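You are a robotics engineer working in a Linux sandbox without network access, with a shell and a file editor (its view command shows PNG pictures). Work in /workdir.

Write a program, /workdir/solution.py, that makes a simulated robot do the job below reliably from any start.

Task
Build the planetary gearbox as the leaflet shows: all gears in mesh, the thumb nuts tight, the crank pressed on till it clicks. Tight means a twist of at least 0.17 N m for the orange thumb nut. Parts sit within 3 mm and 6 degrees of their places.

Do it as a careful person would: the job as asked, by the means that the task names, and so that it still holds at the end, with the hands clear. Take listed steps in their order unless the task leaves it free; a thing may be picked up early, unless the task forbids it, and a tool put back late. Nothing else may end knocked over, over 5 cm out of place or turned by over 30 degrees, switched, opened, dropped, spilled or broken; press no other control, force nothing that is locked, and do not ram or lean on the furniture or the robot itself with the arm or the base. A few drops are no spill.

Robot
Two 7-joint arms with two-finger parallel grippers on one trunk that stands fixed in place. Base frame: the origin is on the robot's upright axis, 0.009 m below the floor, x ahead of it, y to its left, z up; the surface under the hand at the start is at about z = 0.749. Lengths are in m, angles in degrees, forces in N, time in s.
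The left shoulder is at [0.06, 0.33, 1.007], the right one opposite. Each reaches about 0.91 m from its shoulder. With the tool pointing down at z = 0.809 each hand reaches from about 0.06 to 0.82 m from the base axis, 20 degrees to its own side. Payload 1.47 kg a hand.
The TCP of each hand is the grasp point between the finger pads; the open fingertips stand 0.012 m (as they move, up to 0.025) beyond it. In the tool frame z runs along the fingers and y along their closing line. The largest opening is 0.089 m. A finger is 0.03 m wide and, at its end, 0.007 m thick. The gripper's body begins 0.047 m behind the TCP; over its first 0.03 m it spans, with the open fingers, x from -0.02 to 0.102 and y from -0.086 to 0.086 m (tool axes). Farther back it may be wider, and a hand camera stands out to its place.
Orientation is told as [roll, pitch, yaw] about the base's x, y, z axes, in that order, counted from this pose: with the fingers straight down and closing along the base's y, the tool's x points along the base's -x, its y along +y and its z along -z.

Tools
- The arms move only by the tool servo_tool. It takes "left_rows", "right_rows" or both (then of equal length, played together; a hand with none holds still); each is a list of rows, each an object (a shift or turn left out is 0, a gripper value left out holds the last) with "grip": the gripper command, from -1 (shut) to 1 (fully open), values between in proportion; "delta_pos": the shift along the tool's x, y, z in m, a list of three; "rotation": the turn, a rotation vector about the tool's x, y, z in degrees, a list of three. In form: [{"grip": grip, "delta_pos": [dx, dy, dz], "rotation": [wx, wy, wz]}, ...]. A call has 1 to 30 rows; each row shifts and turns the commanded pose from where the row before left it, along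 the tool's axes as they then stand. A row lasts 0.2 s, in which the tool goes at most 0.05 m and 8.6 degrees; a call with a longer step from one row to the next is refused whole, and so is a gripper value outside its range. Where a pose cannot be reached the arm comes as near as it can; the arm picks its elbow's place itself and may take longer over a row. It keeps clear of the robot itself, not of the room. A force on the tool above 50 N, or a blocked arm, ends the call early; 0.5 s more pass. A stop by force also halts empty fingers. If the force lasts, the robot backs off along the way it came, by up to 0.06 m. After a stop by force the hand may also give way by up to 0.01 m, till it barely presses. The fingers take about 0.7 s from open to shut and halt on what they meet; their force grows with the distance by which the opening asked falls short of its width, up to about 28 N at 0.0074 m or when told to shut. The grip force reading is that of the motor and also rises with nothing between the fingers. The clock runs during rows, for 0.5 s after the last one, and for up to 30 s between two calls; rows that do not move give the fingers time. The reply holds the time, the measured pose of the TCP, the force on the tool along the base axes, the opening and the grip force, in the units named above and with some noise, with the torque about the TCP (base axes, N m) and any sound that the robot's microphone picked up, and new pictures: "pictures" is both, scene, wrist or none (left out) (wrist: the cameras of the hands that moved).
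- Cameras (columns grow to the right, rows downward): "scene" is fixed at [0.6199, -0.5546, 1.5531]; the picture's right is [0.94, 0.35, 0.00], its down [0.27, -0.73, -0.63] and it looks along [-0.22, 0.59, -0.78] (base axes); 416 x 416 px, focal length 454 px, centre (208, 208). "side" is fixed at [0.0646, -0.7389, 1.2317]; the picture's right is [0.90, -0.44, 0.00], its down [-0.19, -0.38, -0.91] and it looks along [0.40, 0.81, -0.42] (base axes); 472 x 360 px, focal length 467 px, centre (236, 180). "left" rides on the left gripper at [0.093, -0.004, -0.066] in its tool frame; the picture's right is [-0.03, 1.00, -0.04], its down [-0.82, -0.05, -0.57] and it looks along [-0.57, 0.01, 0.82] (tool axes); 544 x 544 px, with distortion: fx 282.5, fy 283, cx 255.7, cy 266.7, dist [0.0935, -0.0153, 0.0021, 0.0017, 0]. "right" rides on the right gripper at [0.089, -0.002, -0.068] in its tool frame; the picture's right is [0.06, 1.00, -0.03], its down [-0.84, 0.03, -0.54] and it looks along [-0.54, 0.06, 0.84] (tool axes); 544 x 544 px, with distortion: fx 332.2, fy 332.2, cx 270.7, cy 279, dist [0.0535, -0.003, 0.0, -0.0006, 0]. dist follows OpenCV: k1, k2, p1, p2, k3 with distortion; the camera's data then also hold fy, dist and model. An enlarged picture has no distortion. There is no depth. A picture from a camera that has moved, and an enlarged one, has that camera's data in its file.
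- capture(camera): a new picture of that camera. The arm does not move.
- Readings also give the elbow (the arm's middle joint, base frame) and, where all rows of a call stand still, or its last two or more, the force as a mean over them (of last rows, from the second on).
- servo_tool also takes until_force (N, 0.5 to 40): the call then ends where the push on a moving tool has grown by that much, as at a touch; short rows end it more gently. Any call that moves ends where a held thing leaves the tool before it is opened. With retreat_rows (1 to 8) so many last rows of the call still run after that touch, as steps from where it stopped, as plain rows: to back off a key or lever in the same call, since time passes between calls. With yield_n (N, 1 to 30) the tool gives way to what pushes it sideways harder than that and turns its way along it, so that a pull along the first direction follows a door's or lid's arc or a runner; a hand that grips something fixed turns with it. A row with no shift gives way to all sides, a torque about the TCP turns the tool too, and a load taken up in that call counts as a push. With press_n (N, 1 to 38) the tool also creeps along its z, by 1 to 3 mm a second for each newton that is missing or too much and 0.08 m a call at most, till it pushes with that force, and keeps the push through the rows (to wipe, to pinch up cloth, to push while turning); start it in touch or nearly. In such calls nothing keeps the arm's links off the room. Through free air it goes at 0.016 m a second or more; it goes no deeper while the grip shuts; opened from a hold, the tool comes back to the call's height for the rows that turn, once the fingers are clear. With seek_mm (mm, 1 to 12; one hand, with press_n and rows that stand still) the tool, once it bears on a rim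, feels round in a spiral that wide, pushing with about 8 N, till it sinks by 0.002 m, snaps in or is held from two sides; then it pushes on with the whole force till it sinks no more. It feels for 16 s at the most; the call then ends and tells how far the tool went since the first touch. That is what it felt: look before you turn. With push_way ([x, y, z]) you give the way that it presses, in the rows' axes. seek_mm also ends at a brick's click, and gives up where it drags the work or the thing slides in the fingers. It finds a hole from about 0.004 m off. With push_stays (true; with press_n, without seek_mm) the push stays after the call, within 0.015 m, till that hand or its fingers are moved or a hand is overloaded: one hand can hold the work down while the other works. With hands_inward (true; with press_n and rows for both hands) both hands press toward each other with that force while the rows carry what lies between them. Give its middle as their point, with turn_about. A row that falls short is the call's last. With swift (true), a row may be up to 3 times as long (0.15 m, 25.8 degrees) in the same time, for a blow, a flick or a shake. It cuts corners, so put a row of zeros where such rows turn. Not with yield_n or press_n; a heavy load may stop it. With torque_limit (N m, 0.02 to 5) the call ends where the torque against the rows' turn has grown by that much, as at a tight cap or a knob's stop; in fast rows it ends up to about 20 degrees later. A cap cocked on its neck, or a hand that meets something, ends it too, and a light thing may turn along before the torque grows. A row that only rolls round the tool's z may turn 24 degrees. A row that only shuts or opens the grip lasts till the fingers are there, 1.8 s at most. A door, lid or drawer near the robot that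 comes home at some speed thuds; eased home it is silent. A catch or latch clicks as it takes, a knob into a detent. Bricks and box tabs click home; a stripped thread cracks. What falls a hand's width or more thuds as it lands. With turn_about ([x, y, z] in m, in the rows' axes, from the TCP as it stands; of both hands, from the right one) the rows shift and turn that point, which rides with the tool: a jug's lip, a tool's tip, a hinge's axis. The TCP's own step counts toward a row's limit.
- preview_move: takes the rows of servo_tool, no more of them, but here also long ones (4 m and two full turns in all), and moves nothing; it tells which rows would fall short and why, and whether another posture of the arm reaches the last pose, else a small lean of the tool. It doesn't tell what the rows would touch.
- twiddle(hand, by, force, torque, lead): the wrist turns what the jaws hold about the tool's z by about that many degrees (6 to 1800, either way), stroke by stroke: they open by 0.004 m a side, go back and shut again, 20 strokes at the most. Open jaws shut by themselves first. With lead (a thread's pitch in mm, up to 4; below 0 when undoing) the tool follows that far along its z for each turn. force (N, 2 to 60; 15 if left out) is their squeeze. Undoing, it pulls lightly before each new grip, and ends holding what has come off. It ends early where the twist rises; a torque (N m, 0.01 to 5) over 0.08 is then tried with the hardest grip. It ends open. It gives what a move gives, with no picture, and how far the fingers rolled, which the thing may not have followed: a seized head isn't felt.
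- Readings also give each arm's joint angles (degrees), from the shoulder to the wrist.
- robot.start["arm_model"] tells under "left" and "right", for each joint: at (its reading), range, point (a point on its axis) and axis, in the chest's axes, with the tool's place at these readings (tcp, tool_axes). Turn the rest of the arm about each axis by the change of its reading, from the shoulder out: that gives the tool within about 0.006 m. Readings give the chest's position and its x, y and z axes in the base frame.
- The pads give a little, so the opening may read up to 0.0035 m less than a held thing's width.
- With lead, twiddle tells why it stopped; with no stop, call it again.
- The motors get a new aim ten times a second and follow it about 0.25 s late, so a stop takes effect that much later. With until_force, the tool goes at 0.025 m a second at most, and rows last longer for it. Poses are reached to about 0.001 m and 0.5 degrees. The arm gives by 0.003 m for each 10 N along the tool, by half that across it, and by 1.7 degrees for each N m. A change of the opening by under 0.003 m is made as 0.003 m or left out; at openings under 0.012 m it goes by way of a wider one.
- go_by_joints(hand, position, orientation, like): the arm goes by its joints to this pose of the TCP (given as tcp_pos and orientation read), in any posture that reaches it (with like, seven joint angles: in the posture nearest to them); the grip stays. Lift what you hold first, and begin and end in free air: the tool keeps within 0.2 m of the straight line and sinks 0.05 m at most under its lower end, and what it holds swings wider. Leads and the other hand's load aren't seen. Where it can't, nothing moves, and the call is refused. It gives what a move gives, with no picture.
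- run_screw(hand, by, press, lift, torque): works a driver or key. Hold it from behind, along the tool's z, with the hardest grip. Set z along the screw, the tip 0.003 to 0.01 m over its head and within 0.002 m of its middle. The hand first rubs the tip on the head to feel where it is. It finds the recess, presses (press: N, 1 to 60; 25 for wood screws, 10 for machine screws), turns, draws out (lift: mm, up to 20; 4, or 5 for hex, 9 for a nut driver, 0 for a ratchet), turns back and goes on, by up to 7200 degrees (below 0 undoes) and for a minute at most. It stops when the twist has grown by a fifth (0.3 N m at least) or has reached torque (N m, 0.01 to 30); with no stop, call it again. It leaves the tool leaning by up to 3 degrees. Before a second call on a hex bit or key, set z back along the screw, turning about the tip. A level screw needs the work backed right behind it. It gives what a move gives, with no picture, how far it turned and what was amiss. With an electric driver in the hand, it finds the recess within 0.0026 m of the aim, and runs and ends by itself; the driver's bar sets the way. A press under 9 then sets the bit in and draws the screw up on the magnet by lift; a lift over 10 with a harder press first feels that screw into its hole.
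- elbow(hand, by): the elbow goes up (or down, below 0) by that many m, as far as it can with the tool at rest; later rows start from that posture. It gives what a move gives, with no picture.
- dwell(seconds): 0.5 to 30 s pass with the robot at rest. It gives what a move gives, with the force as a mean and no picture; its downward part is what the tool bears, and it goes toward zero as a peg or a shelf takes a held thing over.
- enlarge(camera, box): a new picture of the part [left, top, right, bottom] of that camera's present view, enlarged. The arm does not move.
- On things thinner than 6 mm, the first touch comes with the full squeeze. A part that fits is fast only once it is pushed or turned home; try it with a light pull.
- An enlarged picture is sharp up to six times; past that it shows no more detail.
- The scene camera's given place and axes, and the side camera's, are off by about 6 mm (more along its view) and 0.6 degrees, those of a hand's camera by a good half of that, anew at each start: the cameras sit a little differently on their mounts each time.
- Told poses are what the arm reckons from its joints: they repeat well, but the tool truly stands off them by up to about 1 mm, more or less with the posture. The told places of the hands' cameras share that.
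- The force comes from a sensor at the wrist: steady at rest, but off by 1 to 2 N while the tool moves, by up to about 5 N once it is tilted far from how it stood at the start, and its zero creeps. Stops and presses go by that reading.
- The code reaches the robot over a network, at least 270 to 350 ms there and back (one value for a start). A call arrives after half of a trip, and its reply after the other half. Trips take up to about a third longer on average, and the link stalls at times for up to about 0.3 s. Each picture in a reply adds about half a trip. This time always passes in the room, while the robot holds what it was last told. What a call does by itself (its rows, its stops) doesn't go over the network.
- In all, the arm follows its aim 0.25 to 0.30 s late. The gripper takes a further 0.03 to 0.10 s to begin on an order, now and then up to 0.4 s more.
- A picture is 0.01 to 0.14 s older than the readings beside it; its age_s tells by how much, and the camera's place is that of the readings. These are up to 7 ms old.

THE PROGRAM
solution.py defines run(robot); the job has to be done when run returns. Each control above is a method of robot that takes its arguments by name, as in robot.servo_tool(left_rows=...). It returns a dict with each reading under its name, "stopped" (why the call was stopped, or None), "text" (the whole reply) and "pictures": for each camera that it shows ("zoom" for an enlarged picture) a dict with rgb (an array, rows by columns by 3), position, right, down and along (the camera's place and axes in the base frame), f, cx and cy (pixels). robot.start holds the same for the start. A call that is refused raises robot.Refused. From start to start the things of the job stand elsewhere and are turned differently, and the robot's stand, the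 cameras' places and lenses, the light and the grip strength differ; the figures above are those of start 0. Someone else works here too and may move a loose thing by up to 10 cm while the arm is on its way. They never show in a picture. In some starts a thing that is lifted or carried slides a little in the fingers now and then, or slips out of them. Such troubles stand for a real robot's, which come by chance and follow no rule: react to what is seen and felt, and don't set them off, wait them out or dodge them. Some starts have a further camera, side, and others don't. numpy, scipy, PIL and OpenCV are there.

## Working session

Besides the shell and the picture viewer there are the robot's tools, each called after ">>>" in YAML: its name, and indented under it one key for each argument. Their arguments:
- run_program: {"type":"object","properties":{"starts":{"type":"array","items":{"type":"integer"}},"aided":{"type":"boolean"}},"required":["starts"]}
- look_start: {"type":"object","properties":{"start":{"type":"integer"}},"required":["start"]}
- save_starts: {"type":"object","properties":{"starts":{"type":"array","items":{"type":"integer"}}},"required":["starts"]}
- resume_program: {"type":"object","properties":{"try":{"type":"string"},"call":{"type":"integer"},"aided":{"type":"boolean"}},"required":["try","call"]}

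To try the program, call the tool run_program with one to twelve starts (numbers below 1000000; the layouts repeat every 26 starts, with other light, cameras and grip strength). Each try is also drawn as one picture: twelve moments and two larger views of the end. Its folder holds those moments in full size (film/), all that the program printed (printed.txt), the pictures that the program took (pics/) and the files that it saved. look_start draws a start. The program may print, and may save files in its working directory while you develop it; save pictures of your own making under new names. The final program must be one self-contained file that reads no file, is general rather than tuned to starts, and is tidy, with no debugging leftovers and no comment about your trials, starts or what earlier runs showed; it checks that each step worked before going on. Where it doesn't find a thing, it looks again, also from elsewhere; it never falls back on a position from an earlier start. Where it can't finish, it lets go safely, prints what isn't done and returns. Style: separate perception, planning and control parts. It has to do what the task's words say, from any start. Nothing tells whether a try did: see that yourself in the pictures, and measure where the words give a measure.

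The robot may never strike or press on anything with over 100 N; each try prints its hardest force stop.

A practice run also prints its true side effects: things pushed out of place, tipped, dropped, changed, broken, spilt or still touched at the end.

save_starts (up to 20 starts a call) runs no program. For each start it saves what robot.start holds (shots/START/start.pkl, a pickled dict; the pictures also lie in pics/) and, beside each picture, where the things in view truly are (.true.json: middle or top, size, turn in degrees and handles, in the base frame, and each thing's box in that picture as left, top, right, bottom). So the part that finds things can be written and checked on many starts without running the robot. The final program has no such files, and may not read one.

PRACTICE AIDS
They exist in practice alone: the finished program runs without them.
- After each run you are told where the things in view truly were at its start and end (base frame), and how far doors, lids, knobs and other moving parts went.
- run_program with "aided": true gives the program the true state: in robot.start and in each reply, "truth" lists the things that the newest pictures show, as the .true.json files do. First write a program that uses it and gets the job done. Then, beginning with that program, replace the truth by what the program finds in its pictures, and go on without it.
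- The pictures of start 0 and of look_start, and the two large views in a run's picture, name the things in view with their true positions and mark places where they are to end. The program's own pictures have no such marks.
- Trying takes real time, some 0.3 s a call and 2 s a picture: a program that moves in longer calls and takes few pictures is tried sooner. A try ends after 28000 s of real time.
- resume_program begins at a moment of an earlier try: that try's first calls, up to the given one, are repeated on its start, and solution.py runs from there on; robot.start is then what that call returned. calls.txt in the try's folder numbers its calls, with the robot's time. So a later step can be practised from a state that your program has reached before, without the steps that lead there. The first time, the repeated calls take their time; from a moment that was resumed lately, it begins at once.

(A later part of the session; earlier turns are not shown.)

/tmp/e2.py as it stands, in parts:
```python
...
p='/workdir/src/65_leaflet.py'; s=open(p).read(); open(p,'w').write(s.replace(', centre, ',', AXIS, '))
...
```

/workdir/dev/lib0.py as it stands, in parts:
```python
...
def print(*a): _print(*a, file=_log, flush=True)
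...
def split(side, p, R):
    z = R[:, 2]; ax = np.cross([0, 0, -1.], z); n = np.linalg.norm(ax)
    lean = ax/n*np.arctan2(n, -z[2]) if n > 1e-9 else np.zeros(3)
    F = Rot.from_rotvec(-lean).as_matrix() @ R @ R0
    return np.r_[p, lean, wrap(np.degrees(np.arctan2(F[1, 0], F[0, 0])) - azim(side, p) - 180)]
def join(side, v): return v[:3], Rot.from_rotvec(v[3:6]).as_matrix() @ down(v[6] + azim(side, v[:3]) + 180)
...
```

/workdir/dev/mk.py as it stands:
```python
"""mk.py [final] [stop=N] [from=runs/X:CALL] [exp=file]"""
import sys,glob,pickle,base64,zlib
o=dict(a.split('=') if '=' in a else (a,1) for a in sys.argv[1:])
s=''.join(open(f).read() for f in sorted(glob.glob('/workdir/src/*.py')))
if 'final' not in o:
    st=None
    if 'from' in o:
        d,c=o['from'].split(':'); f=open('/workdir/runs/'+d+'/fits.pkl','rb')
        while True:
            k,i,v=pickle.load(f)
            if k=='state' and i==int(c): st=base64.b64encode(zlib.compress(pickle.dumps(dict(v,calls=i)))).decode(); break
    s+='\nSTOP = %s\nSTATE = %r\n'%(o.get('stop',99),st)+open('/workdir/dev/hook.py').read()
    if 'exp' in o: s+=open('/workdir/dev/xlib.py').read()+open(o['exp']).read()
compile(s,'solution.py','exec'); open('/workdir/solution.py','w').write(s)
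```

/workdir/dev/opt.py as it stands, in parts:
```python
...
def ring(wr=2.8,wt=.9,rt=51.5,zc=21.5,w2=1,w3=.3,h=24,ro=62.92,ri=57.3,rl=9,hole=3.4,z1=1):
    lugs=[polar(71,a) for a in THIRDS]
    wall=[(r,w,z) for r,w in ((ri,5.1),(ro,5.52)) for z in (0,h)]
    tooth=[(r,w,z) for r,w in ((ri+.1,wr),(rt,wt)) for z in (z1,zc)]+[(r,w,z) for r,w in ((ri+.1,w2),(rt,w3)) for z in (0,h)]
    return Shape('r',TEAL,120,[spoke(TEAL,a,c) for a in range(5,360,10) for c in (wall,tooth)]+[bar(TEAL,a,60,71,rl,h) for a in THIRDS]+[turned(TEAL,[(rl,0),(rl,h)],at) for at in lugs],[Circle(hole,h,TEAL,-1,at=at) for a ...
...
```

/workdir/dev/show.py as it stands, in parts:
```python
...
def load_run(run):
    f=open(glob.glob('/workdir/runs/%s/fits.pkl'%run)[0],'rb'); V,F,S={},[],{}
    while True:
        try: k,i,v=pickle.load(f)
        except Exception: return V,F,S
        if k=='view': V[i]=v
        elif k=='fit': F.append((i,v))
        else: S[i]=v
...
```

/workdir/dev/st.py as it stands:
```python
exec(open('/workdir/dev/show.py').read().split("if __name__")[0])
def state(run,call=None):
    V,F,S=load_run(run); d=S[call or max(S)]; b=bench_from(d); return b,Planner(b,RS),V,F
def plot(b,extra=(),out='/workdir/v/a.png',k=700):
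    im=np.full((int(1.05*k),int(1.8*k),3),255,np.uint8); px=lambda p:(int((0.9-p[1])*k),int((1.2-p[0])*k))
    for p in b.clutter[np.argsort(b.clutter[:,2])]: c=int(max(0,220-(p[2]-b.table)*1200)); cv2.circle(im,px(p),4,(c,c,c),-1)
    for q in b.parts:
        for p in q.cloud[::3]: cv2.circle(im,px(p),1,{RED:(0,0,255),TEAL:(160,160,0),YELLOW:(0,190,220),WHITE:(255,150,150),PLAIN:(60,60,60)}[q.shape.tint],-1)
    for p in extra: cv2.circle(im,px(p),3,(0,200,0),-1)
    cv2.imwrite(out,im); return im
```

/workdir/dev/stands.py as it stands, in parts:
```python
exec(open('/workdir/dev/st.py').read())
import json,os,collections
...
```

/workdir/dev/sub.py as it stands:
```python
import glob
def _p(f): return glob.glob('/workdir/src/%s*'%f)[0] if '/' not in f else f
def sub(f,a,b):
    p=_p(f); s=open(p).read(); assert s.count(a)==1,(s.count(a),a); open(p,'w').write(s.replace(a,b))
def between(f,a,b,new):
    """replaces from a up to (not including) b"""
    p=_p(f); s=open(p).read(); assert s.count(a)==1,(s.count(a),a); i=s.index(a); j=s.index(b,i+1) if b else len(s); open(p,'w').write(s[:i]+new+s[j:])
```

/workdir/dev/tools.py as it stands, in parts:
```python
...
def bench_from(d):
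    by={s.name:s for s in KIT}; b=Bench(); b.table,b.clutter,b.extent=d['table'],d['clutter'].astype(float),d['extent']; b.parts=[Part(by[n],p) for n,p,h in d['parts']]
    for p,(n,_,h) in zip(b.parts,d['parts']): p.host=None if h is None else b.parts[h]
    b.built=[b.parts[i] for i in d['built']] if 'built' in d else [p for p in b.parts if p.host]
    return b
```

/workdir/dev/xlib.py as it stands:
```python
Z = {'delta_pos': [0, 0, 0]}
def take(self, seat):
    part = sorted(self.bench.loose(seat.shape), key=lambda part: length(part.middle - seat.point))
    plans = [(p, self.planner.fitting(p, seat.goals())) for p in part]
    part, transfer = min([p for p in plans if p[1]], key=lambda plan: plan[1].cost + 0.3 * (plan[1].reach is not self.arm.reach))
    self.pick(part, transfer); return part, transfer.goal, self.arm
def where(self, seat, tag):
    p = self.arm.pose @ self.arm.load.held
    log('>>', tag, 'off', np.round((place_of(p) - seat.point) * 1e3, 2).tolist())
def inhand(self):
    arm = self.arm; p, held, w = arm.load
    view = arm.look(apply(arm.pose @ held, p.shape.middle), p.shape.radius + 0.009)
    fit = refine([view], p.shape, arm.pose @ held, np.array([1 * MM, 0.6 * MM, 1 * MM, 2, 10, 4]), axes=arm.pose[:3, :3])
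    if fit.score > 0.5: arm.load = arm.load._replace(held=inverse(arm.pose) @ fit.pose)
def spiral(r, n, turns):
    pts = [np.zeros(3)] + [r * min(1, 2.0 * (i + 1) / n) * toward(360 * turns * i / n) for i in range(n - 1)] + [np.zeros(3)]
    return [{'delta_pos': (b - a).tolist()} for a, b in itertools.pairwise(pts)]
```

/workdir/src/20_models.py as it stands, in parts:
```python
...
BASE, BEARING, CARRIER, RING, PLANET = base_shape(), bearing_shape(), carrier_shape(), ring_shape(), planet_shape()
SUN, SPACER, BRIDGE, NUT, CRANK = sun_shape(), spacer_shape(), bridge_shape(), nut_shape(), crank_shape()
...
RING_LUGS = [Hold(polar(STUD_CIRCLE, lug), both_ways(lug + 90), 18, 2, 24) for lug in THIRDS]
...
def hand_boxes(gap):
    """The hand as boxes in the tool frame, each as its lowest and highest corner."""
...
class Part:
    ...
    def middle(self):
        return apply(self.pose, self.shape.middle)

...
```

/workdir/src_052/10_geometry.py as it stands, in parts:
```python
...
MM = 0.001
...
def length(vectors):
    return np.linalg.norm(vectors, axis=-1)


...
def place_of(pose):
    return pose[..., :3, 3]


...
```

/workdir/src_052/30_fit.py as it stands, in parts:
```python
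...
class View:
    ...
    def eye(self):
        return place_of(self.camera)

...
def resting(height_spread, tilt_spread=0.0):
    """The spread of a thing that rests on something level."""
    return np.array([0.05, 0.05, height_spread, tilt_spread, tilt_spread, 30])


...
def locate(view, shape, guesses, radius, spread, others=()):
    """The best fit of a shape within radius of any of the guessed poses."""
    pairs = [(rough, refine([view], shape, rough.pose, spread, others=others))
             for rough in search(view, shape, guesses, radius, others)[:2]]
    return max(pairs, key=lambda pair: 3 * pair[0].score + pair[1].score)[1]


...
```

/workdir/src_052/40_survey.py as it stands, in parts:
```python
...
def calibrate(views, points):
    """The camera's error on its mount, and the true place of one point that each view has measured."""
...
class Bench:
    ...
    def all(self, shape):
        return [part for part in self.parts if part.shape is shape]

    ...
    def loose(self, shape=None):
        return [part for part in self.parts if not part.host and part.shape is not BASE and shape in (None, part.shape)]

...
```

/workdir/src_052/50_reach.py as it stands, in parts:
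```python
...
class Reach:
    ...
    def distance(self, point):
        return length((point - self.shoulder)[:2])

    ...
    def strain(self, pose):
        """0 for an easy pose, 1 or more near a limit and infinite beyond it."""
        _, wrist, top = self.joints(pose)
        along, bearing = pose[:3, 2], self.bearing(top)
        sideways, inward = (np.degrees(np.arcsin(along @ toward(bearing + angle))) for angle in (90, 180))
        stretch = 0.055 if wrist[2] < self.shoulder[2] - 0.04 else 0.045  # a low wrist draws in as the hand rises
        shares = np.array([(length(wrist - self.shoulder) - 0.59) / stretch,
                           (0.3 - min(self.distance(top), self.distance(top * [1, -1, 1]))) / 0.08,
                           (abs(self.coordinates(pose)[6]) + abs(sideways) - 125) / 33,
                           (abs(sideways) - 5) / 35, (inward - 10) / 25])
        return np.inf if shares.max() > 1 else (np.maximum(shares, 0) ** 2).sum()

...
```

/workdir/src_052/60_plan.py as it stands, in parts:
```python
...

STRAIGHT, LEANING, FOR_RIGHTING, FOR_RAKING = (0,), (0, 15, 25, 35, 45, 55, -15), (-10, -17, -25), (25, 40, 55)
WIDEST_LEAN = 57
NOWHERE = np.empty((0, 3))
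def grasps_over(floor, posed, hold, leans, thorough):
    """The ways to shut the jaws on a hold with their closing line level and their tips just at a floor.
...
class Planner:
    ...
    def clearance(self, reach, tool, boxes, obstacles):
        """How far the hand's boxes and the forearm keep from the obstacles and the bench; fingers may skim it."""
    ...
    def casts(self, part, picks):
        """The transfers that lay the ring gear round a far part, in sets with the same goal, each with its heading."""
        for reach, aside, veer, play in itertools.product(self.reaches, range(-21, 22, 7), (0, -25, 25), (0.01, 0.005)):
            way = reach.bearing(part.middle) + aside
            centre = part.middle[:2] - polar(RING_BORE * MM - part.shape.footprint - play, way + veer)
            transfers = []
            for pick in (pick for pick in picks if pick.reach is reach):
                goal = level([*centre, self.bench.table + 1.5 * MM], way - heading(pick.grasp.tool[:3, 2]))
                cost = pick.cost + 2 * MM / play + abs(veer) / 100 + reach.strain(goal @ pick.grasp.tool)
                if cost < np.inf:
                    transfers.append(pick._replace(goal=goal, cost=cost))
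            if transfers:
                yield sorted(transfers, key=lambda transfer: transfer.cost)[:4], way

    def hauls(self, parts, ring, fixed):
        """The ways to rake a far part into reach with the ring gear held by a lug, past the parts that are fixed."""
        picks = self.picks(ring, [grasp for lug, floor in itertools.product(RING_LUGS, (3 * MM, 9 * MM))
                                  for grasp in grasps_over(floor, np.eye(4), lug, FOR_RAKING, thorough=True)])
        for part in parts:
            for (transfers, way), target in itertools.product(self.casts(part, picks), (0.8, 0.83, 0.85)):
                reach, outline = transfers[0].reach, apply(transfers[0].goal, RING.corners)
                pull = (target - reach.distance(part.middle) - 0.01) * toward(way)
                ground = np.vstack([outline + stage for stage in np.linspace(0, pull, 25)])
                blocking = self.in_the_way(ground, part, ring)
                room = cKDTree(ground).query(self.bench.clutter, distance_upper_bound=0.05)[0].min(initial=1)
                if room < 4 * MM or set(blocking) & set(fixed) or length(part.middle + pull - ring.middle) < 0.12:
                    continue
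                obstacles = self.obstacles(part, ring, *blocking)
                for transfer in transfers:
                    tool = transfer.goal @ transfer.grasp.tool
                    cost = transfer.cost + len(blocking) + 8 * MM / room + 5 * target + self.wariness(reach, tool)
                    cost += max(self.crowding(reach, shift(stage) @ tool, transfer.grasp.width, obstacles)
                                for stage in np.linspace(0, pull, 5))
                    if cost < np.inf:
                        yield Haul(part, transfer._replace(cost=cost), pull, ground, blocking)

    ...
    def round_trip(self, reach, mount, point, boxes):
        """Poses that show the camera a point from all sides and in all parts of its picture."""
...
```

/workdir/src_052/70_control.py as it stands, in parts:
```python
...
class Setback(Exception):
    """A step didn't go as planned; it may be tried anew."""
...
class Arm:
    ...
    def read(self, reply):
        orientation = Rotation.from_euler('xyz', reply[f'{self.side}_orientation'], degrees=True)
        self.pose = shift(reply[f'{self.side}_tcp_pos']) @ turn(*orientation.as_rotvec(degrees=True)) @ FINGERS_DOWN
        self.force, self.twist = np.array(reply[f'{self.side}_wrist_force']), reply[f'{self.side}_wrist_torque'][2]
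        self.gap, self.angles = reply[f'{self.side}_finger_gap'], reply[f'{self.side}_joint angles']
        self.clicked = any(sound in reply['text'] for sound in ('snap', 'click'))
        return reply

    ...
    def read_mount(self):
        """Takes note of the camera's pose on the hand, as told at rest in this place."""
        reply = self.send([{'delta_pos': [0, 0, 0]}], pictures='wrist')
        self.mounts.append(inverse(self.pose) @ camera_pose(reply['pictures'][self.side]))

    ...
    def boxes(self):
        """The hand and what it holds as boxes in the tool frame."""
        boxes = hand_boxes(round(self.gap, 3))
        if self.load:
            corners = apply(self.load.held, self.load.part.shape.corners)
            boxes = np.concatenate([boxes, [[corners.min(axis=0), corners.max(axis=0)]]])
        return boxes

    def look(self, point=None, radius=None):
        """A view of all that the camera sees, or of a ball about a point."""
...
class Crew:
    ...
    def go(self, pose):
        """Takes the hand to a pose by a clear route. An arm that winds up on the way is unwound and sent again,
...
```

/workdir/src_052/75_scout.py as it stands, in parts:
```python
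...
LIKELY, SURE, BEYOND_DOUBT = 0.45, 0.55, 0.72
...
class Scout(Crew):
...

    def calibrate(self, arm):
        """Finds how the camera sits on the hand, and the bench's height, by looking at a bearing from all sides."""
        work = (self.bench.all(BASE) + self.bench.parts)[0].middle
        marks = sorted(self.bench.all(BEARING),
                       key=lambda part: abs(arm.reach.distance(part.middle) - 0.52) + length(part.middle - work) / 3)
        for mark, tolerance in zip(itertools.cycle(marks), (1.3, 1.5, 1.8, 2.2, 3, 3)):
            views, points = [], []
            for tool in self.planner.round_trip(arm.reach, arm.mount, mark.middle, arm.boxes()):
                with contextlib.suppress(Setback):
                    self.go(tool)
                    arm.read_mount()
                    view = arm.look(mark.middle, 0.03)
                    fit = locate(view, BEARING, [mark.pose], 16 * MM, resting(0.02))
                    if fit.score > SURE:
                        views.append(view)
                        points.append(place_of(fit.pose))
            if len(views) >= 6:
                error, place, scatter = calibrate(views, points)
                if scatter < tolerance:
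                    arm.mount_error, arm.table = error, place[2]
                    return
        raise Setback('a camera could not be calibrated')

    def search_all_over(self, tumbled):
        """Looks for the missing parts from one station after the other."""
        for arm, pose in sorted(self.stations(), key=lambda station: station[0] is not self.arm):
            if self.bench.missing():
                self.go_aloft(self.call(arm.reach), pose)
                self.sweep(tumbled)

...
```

```bash
cd /workdir && python3 - <<'E'
exec(open('/workdir/dev/sub.py').read())
sub('60',"(-10, -17, -25), (25, 40, 55)\n","(-10, -17, -25), (25, 40, 50, 55)\n")
sub('60',"itertools.product(RING_LUGS, (3 * MM, 9 * MM))","itertools.product(RING_LUGS, np.arange(3, 14, 1.5) * MM)")
sub('60',"(0, -25, 25), (0.01, 0.005)):","(0, -25, 25), (0.01, 0.004)):")
sub('50',"stretch = 0.055 if","stretch = 0.056 if")
between('75','    def calibrate(self','    def search_all_over','''    def calibrate(self, arm):
        """Finds how the camera sits on the hand, and the bench's height, by looking at a bearing from all sides; where
        the arm gets round none, a nut will do."""
        bench, trips = self.bench, []
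        work = (bench.all(BASE) + bench.parts)[0].middle
        for mark in sorted(bench.all(BEARING) + bench.all(NUT), key=lambda part: (
                part.shape is NUT, abs(arm.reach.distance(part.middle) - 0.52) + length(part.middle - work) / 3)):
            tools = list(self.planner.round_trip(arm.reach, arm.mount, mark.middle, arm.boxes()))
            if len(tools) >= 6:
                trips.append((mark, tools))
        for (mark, tools), tolerance in zip(itertools.cycle(trips), (1.3, 1.5, 1.8, 2.2, 3, 3)):
            views, points = [], []
            for tool in tools:
                with contextlib.suppress(Setback):
                    self.go(tool)
                    arm.read_mount()
                    view = arm.look(mark.middle, 0.03)
                    fit = locate(view, mark.shape, [mark.pose], 16 * MM, resting(0.02))
                    if fit.score > SURE:
                        views.append(view)
                        points.append(place_of(fit.pose))
            if len(views) >= 6:
                error, place, scatter = calibrate(views, points)
                if scatter < tolerance:
                    arm.mount_error, arm.table = error, place[2]
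                    return
        raise Setback('a camera could not be calibrated')

''')
E
timeout 500 python3 dev/dry.py 052_start94 2>&1 | cut -c1-170 | head -8; timeout 300 python3 dev/dry.py 045_start42 2>&1 | cut -c1-170 | grep -E "RAKE|done|Setb"; grep -h "CAL " runs/052_start{16,42,94}/log.txt | cut -c1-120; grep -E "fit.*thumb nut.*s0.9" runs/052_start33/log.txt | cut -c1-100
```

```text
shift gearbox base [0.646 0.094] L lean 0 c0.3 w8 [0.636 0.094] 1.1s
shift planet gear [0.908 0.499] L lean 55 c5.1 w18 [0.71 0.4 ] 3.1s
shift spacer [0.882 0.429] L lean 45 c4.5 w15 [ 0.61 -0.03] 7.5s
RAKE planet gear [1.041 0.417] ring gear [0.712 0.394] L lean 55 c17.7 w18 [1.015 0.423] [-0.191 -0.041 -0.   ] [-0.044  0.076  0.039] gc2.39 [] 2.6s
shift planet carrier [0.939 0.263] L lean 45 c6.9 w20 [0.77 0.19] 3.0s
shift bearing [0.861 0.035] L lean 45 c4.8 w22 [0.64 0.32] 2.4s
shift planet gear [0.86  0.378] L lean 35 c3.1 w40 [0.65 0.35] 1.1s
shift sun gear [ 0.64  -0.088] L lean 15 c2.9 w40 [0.66 0.35] 3.2s
RAKE bearing [0.942 0.117] ring gear [0.71  0.394] L lean 40 c6.9 w18 [0.913 0.127] [-0.067 -0.009 -0.   ] [-0.046  0.079  0.033] gc1.60 [] 17.4s
RAKE bearing [0.926 0.03 ] ring gear [0.71  0.394] L lean 40 c7.1 w18 [0.898 0.042] [-0.097 -0.003 -0.   ] [-0.046  0.079  0.033] gc1.60 [] 15.1s
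RAKE planet gear [1.041 0.417] ring gear [0.71  0.394] L lean 55 c8.1 w18 [1.014 0.418] [-0.195  0.007 -0.   ] [-0.044  0.076  0.033] gc1.71 [] 3.4s
done 20
110/158 CAL 6 [ 0.5  3.9 -7.5] [0.2, 0.18, -0.08] [597.96, 50.74, 735.23] scatter 0.44
133/200 CAL 7 [ 1.1  0.5 -0.2] [-0.01, -0.16, 0.41] [640.32, 189.07, 735.08] scatter 0.44
108/149 CAL 6 [-1.8  2.4 -8.5] [0.08, 0.06, 0.16] [598.03, 49.81, 742.71] scatter 0.63
134/203 CAL 7 [ 1.2 -2.5 -3.9] [0.12, 0.01, -0.13] [640.23, 188.55, 742.22] scatter 0.62
112/147 CAL 6 [-1.8 -4.7 -3. ] [0.01, 0.03, 0.13] [597.1, 50.81, 736.32] scatter 0.68
138/201 CAL 7 [1.6 0.2 6. ] [0.02, -0.05, -0.04] [640.27, 188.7, 737.71] scatter 0.53
32/36   fit [32] thumb nut (673.4 175.9 -8.4 y12.7 t0.0) d [ 1.4  0.9 -8.4] dy12.7 s0.94
80/86   fit [80] thumb nut (824.7 -283.1 -7.4 y4.9 t0.0) d [ 2.7 -2.1 -7.4] dy4.9 s0.97
89/98   fit [89] thumb nut (523.2 -326.8 -7.2 y24.4 t0.0) d [-3.3  2.2 -7.2] dy-5.6 s0.99
```

```bash
cd /workdir && cat > /tmp/t.py <<'E'
exec(open('/workdir/dev/st.py').read())
np.set_printoptions(precision=3,suppress=True,linewidth=200)
V,F,S=load_run('052_start94'); b=bench_from(S[min(S)]); P=Planner(b,RS); ring=b.loose(RING)[0]
for floor in (9,12):
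  gs=[g for lug in RING_LUGS for g in grasps_over(floor*MM,np.eye(4),lug,(55,),thorough=True)]
  for g in gs:
    t=ring.pose@g.tool
    if RS[0].strain(t)<9 and t[0,3]<0.66:
        bx=hand_boxes(g.width+7*MM)
        c=[(round(P.clearance(RS[0],t,bx,(p.cloud,np.zeros(len(p.cloud))))*1e3,1),p.shape.name,p.middle[:2].round(2).tolist()) for p in b.parts if p is not ring]+[(round(P.clearance(RS[0],t,bx,(b.clutter,np.full(len(b.clutter),12*MM)))*1e3,1),'clutter')]
        print(floor,place_of(t)-[0,0,b.table],str(sorted(c)[:2]).replace('np.float64',''))
c=b.clutter; print(c[(c[:,0]<0.7)&(abs(c[:,1]-0.38)<0.15)]-[0,0,b.table])
E
python3 /tmp/t.py | tail -22
```

```text
9 [0.632 0.388 0.036] [((2.8), 'clutter'), ((30.0), 'bearing', [0.62, 0.2])]
9 [0.628 0.388 0.036] [((1.0), 'clutter'), ((30.0), 'bearing', [0.62, 0.2])]
9 [0.636 0.389 0.036] [((5.1), 'clutter'), ((30.0), 'bearing', [0.62, 0.2])]
9 [0.624 0.388 0.036] [((0.2), 'clutter'), ((30.0), 'bearing', [0.62, 0.2])]
12 [0.632 0.388 0.039] [((5.2), 'clutter'), ((30.0), 'bearing', [0.62, 0.2])]
12 [0.628 0.388 0.039] [((2.9), 'clutter'), ((30.0), 'bearing', [0.62, 0.2])]
12 [0.636 0.389 0.039] [((7.5), 'clutter'), ((30.0), 'bearing', [0.62, 0.2])]
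12 [0.624 0.388 0.039] [((1.0), 'clutter'), ((30.0), 'bearing', [0.62, 0.2])]
[[0.572 0.429 0.024]
 [0.569 0.429 0.029]
 [0.569 0.419 0.027]
 [0.558 0.308 0.03 ]
 [0.556 0.299 0.032]
 [0.572 0.429 0.004]
 [0.569 0.429 0.009]
 [0.569 0.419 0.007]
 [0.558 0.308 0.01 ]
 [0.556 0.299 0.012]]
```

```bash
cd /workdir && cat src/10_geometry.py src/65_leaflet.py; sed -n '1,/^class PlanView/p' src/40_survey.py
```

```text
"""Builds the planetary gearbox of the leaflet with a two-armed robot.

The file has five parts: geometry and the models of the parts, perception (pictures to poses), planning
(poses to grasps and paths), control (the arms) and the job itself (the leaflet's steps, each one checked).
Lengths are in metres and angles in degrees; only the models are written down in millimetres.
A pose is a 4 x 4 matrix, in the base frame unless its name says otherwise.
"""
import contextlib
import itertools
from collections import namedtuple
from functools import cached_property, lru_cache

import cv2
import numpy as np
from scipy.optimize import least_squares
from scipy.spatial import ConvexHull, cKDTree
from scipy.spatial.transform import Rotation

# ----------------------------------------------------------------------------------------------------------------
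# Geometry
# ----------------------------------------------------------------------------------------------------------------

MM = 0.001
UP = np.array([0.0, 0.0, 1.0])
FINGERS_DOWN = np.diag([-1.0, 1.0, -1.0, 1.0])


def wrap(angle, period=360.0):
    return (angle + period / 2) % period - period / 2


def length(vectors):
    return np.linalg.norm(vectors, axis=-1)


def unit(vectors):
    return vectors / np.maximum(length(vectors), 1e-12)[..., None]


def heading(vector):
    return np.degrees(np.arctan2(vector[..., 1], vector[..., 0]))


def toward(angle):
    """The level unit vector with this heading."""
    return np.array([np.cos(np.radians(angle)), np.sin(np.radians(angle)), 0.0])


def shift(vector):
    pose = np.eye(4)
    pose[:3, 3] = vector
    return pose


def turn(x=0.0, y=0.0, z=0.0):
    """The pose of a rotation vector."""
    pose = np.eye(4)
    pose[:3, :3] = cv2.Rodrigues(np.radians(np.array([x, y, z], float)))[0]
    return pose


def turn_of(pose):
    return Rotation.from_matrix(pose[:3, :3]).as_rotvec(degrees=True)


def inverse(pose):
    return np.linalg.inv(pose)


def apply(pose, points):
    return np.asarray(points) @ pose[:3, :3].T + pose[:3, 3]


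def place_of(pose):
    return pose[..., :3, 3]


def placed(pose, point):
    """The pose with the same axes at another point."""
    return shift(point - place_of(pose)) @ pose


def raised(pose, height):
    return shift(height * UP) @ pose


def yaw_of(pose):
    return heading(pose[:3, 0])


def tilt_of(pose):
    return np.degrees(np.arccos(np.clip(pose[..., 2, 2], -1, 1)))


def level(point, yaw=0.0):
    return shift(point) @ turn(z=yaw)


def swing(start, end):
    """The smallest rotation vector that takes one direction into another."""
    axis = np.cross(start, end)
    return unit(axis) * np.degrees(np.arctan2(length(axis), np.dot(start, end)))


def thinned(points, cell):
    return points[np.sort(np.unique(np.floor(points / cell), axis=0, return_index=True)[1])]


def box_corners(boxes):
    return np.array([corner for box in boxes for corner in itertools.product(*box.T)])


def distance_to_segment(points, start, end):
    share = np.clip((points - start) @ (end - start) / ((end - start) @ (end - start)), 0, 1)
    return length(points - start - share[:, None] * (end - start))


# ----------------------------------------------------------------------------------------------------------------
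# Planning: the leaflet
# ----------------------------------------------------------------------------------------------------------------

class Seat:
    """Where a part goes: over a point of its host. The heights are those of the part's foot above the bench: at
    entry it meets its pin, at catch it has to be pressed or screwed on, below release the fingers would be in the
    way, and at height it is home. pin is the shape to aim by, if not the host; yaw tells how to turn the part."""

    def __init__(self, bench, shape, host, at, entry, height, catch=None, release=None, pin=None, yaw=None):
        self.bench, self.shape, self.host, self.at, self.pin = bench, shape, host, np.r_[at, 0] * MM, pin
        self.entry, self.height = entry * MM, height * MM
        self.catch, self.release = (catch or height) * MM, (release or height) * MM
        self.yaw = yaw or (lambda seat: yaw_of(host.pose))
        self.transfer, self.is_fast, self.checks = None, False, 0

    def at_height(self, height):
        return np.r_[apply(self.host.pose, self.at)[:2], self.bench.table + height]

    @property
    def point(self):
        return self.at_height(self.height)

    @property
    def guide(self):
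        return Part(self.pin, shift(self.at_height(self.entry - self.pin.height))) if self.pin else self.host

    @property
    def hover(self):
        """The height at which a held part is clear of the studs and doesn't hide its pin."""
        return max(STUD_TOP * MM + 0.02, self.entry + 0.03)

    def goals(self):
        return [level(self.at_height(self.release), self.yaw(self) + angle)
                for angle in range(0, 360, self.shape.period % 360 or 15)]

    def yaw_near(self, yaw):
        """The turn of the part that fits and is nearest to a given one."""
        if self.shape in (BEARING, SPACER, NUT, CRANK):
            return yaw
        return yaw + wrap(self.yaw(self) - yaw, self.shape.period)

    def way_in(self, yaw, start):
        """The poses through which the part goes down from a height. A planet's teeth have next to no room at the
        ring's wall, so it dips into the ring a little nearer to the middle."""
        inward = 1.2 * MM * toward(heading(self.bench.base.middle - self.point))
        points, dip = [self.at_height(start)], 33 * MM
        if self.shape is PLANET and start > dip + 2 * MM:
            points = [points[0] + inward, self.at_height(dip) + inward, self.at_height(dip - 0.5 * MM)]
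        return [level(point, yaw) for point in (*points, self.at_height(self.release))]

    def nudges(self, held):
        """The small changes of aim to try till the part goes in; the first of them leads away from the camera."""
        twist = np.degrees(1 * MM / self.shape.footprint) if self.shape.period in (30, 120) else 0
        return [np.eye(4)] + [level(radius * MM * toward(yaw_of(inverse(held)) + angle), side * twist)
                              for radius, angles in ((1.0, (180, 0, 90, 270)), (1.8, (225, 135, 45, 315)))
                              for angle, side in zip(angles, (1, -1, -0.5, 0.5))]

    def holds(self, part):
        """Whether a part is home. What is asked of it eases toward the job's limits as it is worked on again."""
        miss, yaw, eased = place_of(part.pose) - self.point, yaw_of(part.pose), min(self.checks, 3)
        return (length(miss[:2]) < 4 * MM and -3 * MM < miss[2] < (1 + 0.4 * eased) * MM
                and tilt_of(part.pose) < 3 + eased
                and (self.shape not in (RING, BRIDGE) or abs(self.yaw_near(yaw) - yaw) < 4))

    def has_caught(self, part):
        """Whether a part sits on the pin and has yet to be pressed or screwed home."""
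        miss = place_of(part.pose) - self.point
        return (self.catch > self.height and length(miss[:2]) < 5 * MM and tilt_of(part.pose) < 25
                and -3 * MM < miss[2] < self.catch - self.height + 2 * MM)

    def occupant(self):
        return next((part for part in self.bench.loose(self.shape) if self.holds(part) or self.has_caught(part)), None)


def planet_yaw(seat):
    """The turn that puts a planet's tooth into a gap of the ring, which has three times as many."""
    ring = seat.bench.fitted(RING)[0].pose
    direction = heading(seat.point - place_of(ring))
    return direction + 3 * (yaw_of(ring) - direction)


def sun_yaw(seat):
    """The turn that gives the sun a gap for each planet's nearest tooth."""
    yaws = [15 + 2 * heading(planet.middle - seat.point) - yaw_of(planet.pose) for planet in seat.bench.fitted(PLANET)]
    return heading(sum(toward(12 * yaw) for yaw in yaws)) / 12


def leaflet(bench):
    """The seats in the leaflet's order."""
    base, shaft_top = bench.base, 80.2
    pins, studs = ([polar(radius, angle) for angle in THIRDS] for radius in (PLANET_CIRCLE, STUD_CIRCLE))
    yield Seat(bench, BEARING, base, AXIS, PIN_TOP, 14.3, catch=38, pin=PIN)
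    yield Seat(bench, CARRIER, base, AXIS, PIN_TOP, 15.3, pin=PIN)
    carrier = bench.fitted(CARRIER)[0]
    yield from (Seat(bench, BEARING, carrier, pin, 34.2, 24.6, catch=31) for pin in pins)
    yield Seat(bench, RING, base, AXIS, STUD_TOP, 14.2)
    for bearing in [bearing for bearing in bench.fitted(BEARING) if bearing.host is carrier]:
        yield Seat(bench, PLANET, bearing, AXIS, 38.2, 26.1, yaw=planet_yaw)
    yield Seat(bench, SUN, base, AXIS, PIN_TOP, 24, pin=PIN, yaw=sun_yaw)
    sun = bench.fitted(SUN)[0]
    yield from (Seat(bench, SPACER, base, stud, STUD_TOP, 38.2, pin=STUD) for stud in studs)
    yield Seat(bench, BRIDGE, base, AXIS, shaft_top, 56.1)
    yield Seat(bench, BEARING, sun, AXIS, shaft_top, 60.1, catch=78, release=65, pin=PIN)
    yield from (Seat(bench, NUT, base, stud, STUD_TOP, 65.3, catch=71, pin=STUD) for stud in studs)
    yield Seat(bench, CRANK, sun, AXIS, shaft_top, 70.1, catch=71.1, pin=PIN)


def next_seat(bench):
    """The first seat that is not filled, or None if the gearbox is built."""
    return next(itertools.islice(leaflet(bench), len(bench.built), None), None)


# ----------------------------------------------------------------------------------------------------------------
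# Perception: the bench as a whole
# ----------------------------------------------------------------------------------------------------------------

BENCH_LOW, BENCH_HIGH = np.array([0.12, -0.86, 0.70]), np.array([1.14, 0.86, 1.08])
CELL = 1.5 * MM
CONTRAST = {RED: 0.08, TEAL: 0.12, YELLOW: 0.15, WHITE: 0.2}

Patch = namedtuple('Patch', 'tint middle radius')


def cover(view, things):
    """The pixels that the things cover."""
    mask = np.zeros(view.rgb.shape[:2], np.uint8)
    for thing in things:
        for solid in thing.shape.solids:
            pixels = np.clip(view.project(apply(thing.pose, solid.corners)), -5000, 5000)
            cv2.fillConvexPoly(mask, cv2.convexHull(pixels.astype(np.int32)), 1)
    return mask


def hand_mask(view):
    return cv2.dilate(cover(view, [view.hand]), np.ones((25, 25))) > 0


def stereo_points(first, second):
    """Points on whatever has a pattern, from two views that were taken side by side."""
    left, right = (first, second) if first.local(second.eye)[0] > 0 else (second, first)
    baseline = right.eye - left.eye
    down = unit(np.cross(left.camera[:3, 2], baseline))
    axes = np.c_[unit(baseline), down, np.cross(unit(baseline), down)]
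    lens = np.array([[left.focal, 0, left.centre[0]], [0, left.focal, left.centre[1]], [0, 0, 1]])
    greys, masks, margin = [], [], 128
    for view in (left, right):
        warp = lens @ axes.T @ view.camera[:3, :3] @ inverse(lens)
        grey = cv2.warpPerspective(np.sqrt(255 * view.rgb.mean(axis=2)), warp, tuple(view.size),
                                   borderMode=cv2.BORDER_REPLICATE)
        greys.append(np.pad(grey.round().astype(np.uint8), ((0, 0), (margin, 0))))
        masks.append(hand_mask(view))
    matcher = cv2.StereoSGBM_create(0, margin, 7, P1=300, P2=1500, disp12MaxDiff=1, preFilterCap=31,
                                    uniquenessRatio=20, speckleWindowSize=300, speckleRange=1)
    disparity = matcher.compute(*greys)[:, margin:] / 16
    rows, columns = np.indices(disparity.shape, dtype=np.float32)
    sources = (columns - disparity).astype(np.float32)
    slopes = [cv2.Sobel(grey[:, margin:], cv2.CV_32F, 1, 0) for grey in greys]
    mine, other = slopes[0], cv2.remap(slopes[1] * ~masks[1], sources, rows, cv2.INTER_LINEAR)
    likeness = 2 * cv2.blur(mine * other, (11, 11)) / (cv2.blur(mine ** 2 + other ** 2, (11, 11)) + 20)
    good = (disparity > 8) & (sources > 3) & (likeness > 0.85) & (np.abs(mine) > 16) & ~masks[0]
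    local = np.c_[columns[good], rows[good], np.ones(good.sum())] @ inverse(lens).T
    points = left.eye + local * (left.focal * length(baseline) / disparity[good, None]) @ axes.T
    return points[np.all((points > BENCH_LOW) & (points < BENCH_HIGH), axis=1)]


def commonest_height(points):
    counts, edges = np.histogram(points[:, 2], np.arange(BENCH_LOW[2], BENCH_LOW[2] + 0.1, 2 * MM))
    return edges[np.convolve(counts, np.hanning(9), 'same').argmax()]


class PlanView:
```

```bash
cd /workdir && cat > dev/lint.py <<'E'
import ast,re,glob
s=''.join(open(f).read() for f in sorted(glob.glob('/workdir/src/*.py'))); t=ast.parse(s)
for i,l in enumerate(s.split('\n'),1):
    if len(l)>120 or l!=l.rstrip(): print('long/trailing',i,l[:70])
loads={n.id for n in ast.walk(t) if isinstance(n,ast.Name) and isinstance(n.ctx,ast.Load)}|{n.attr for n in ast.walk(t) if isinstance(n,ast.Attribute) and isinstance(n.ctx,ast.Load)}
for n in ast.walk(t):
    names=[n.name] if isinstance(n,(ast.FunctionDef,ast.ClassDef)) else [n.id] if isinstance(n,ast.Name) and isinstance(n.ctx,ast.Store) else [n.attr] if isinstance(n,ast.Attribute) and isinstance(n.ctx,ast.Store) else [(a.asname or a.name) for a in n.names] if isinstance(n,(ast.Import,ast.ImportFrom)) else []
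    for x in names:
        if x not in loads and x not in('_','run','__init__'): print('unused',x,n.lineno)
    if isinstance(n,ast.FunctionDef):
        ld={m.id for m in ast.walk(n) if isinstance(m,ast.Name) and isinstance(m.ctx,ast.Load)}
        for x in {a.arg for a in n.args.args}|{m.id for m in ast.walk(n) if isinstance(m,ast.Name) and isinstance(m.ctx,ast.Store)}:
            if x not in ld and x not in('_','self'): print('unused local',n.name,x)
print(len(s.split('\n')),'lines',len(s),'chars')
E
python3 dev/lint.py
```

```text
2315 lines 119790 chars
```

```bash
cd /workdir && python3 dev/mk.py && cp -r src src_053
```

```text
(no output)
```

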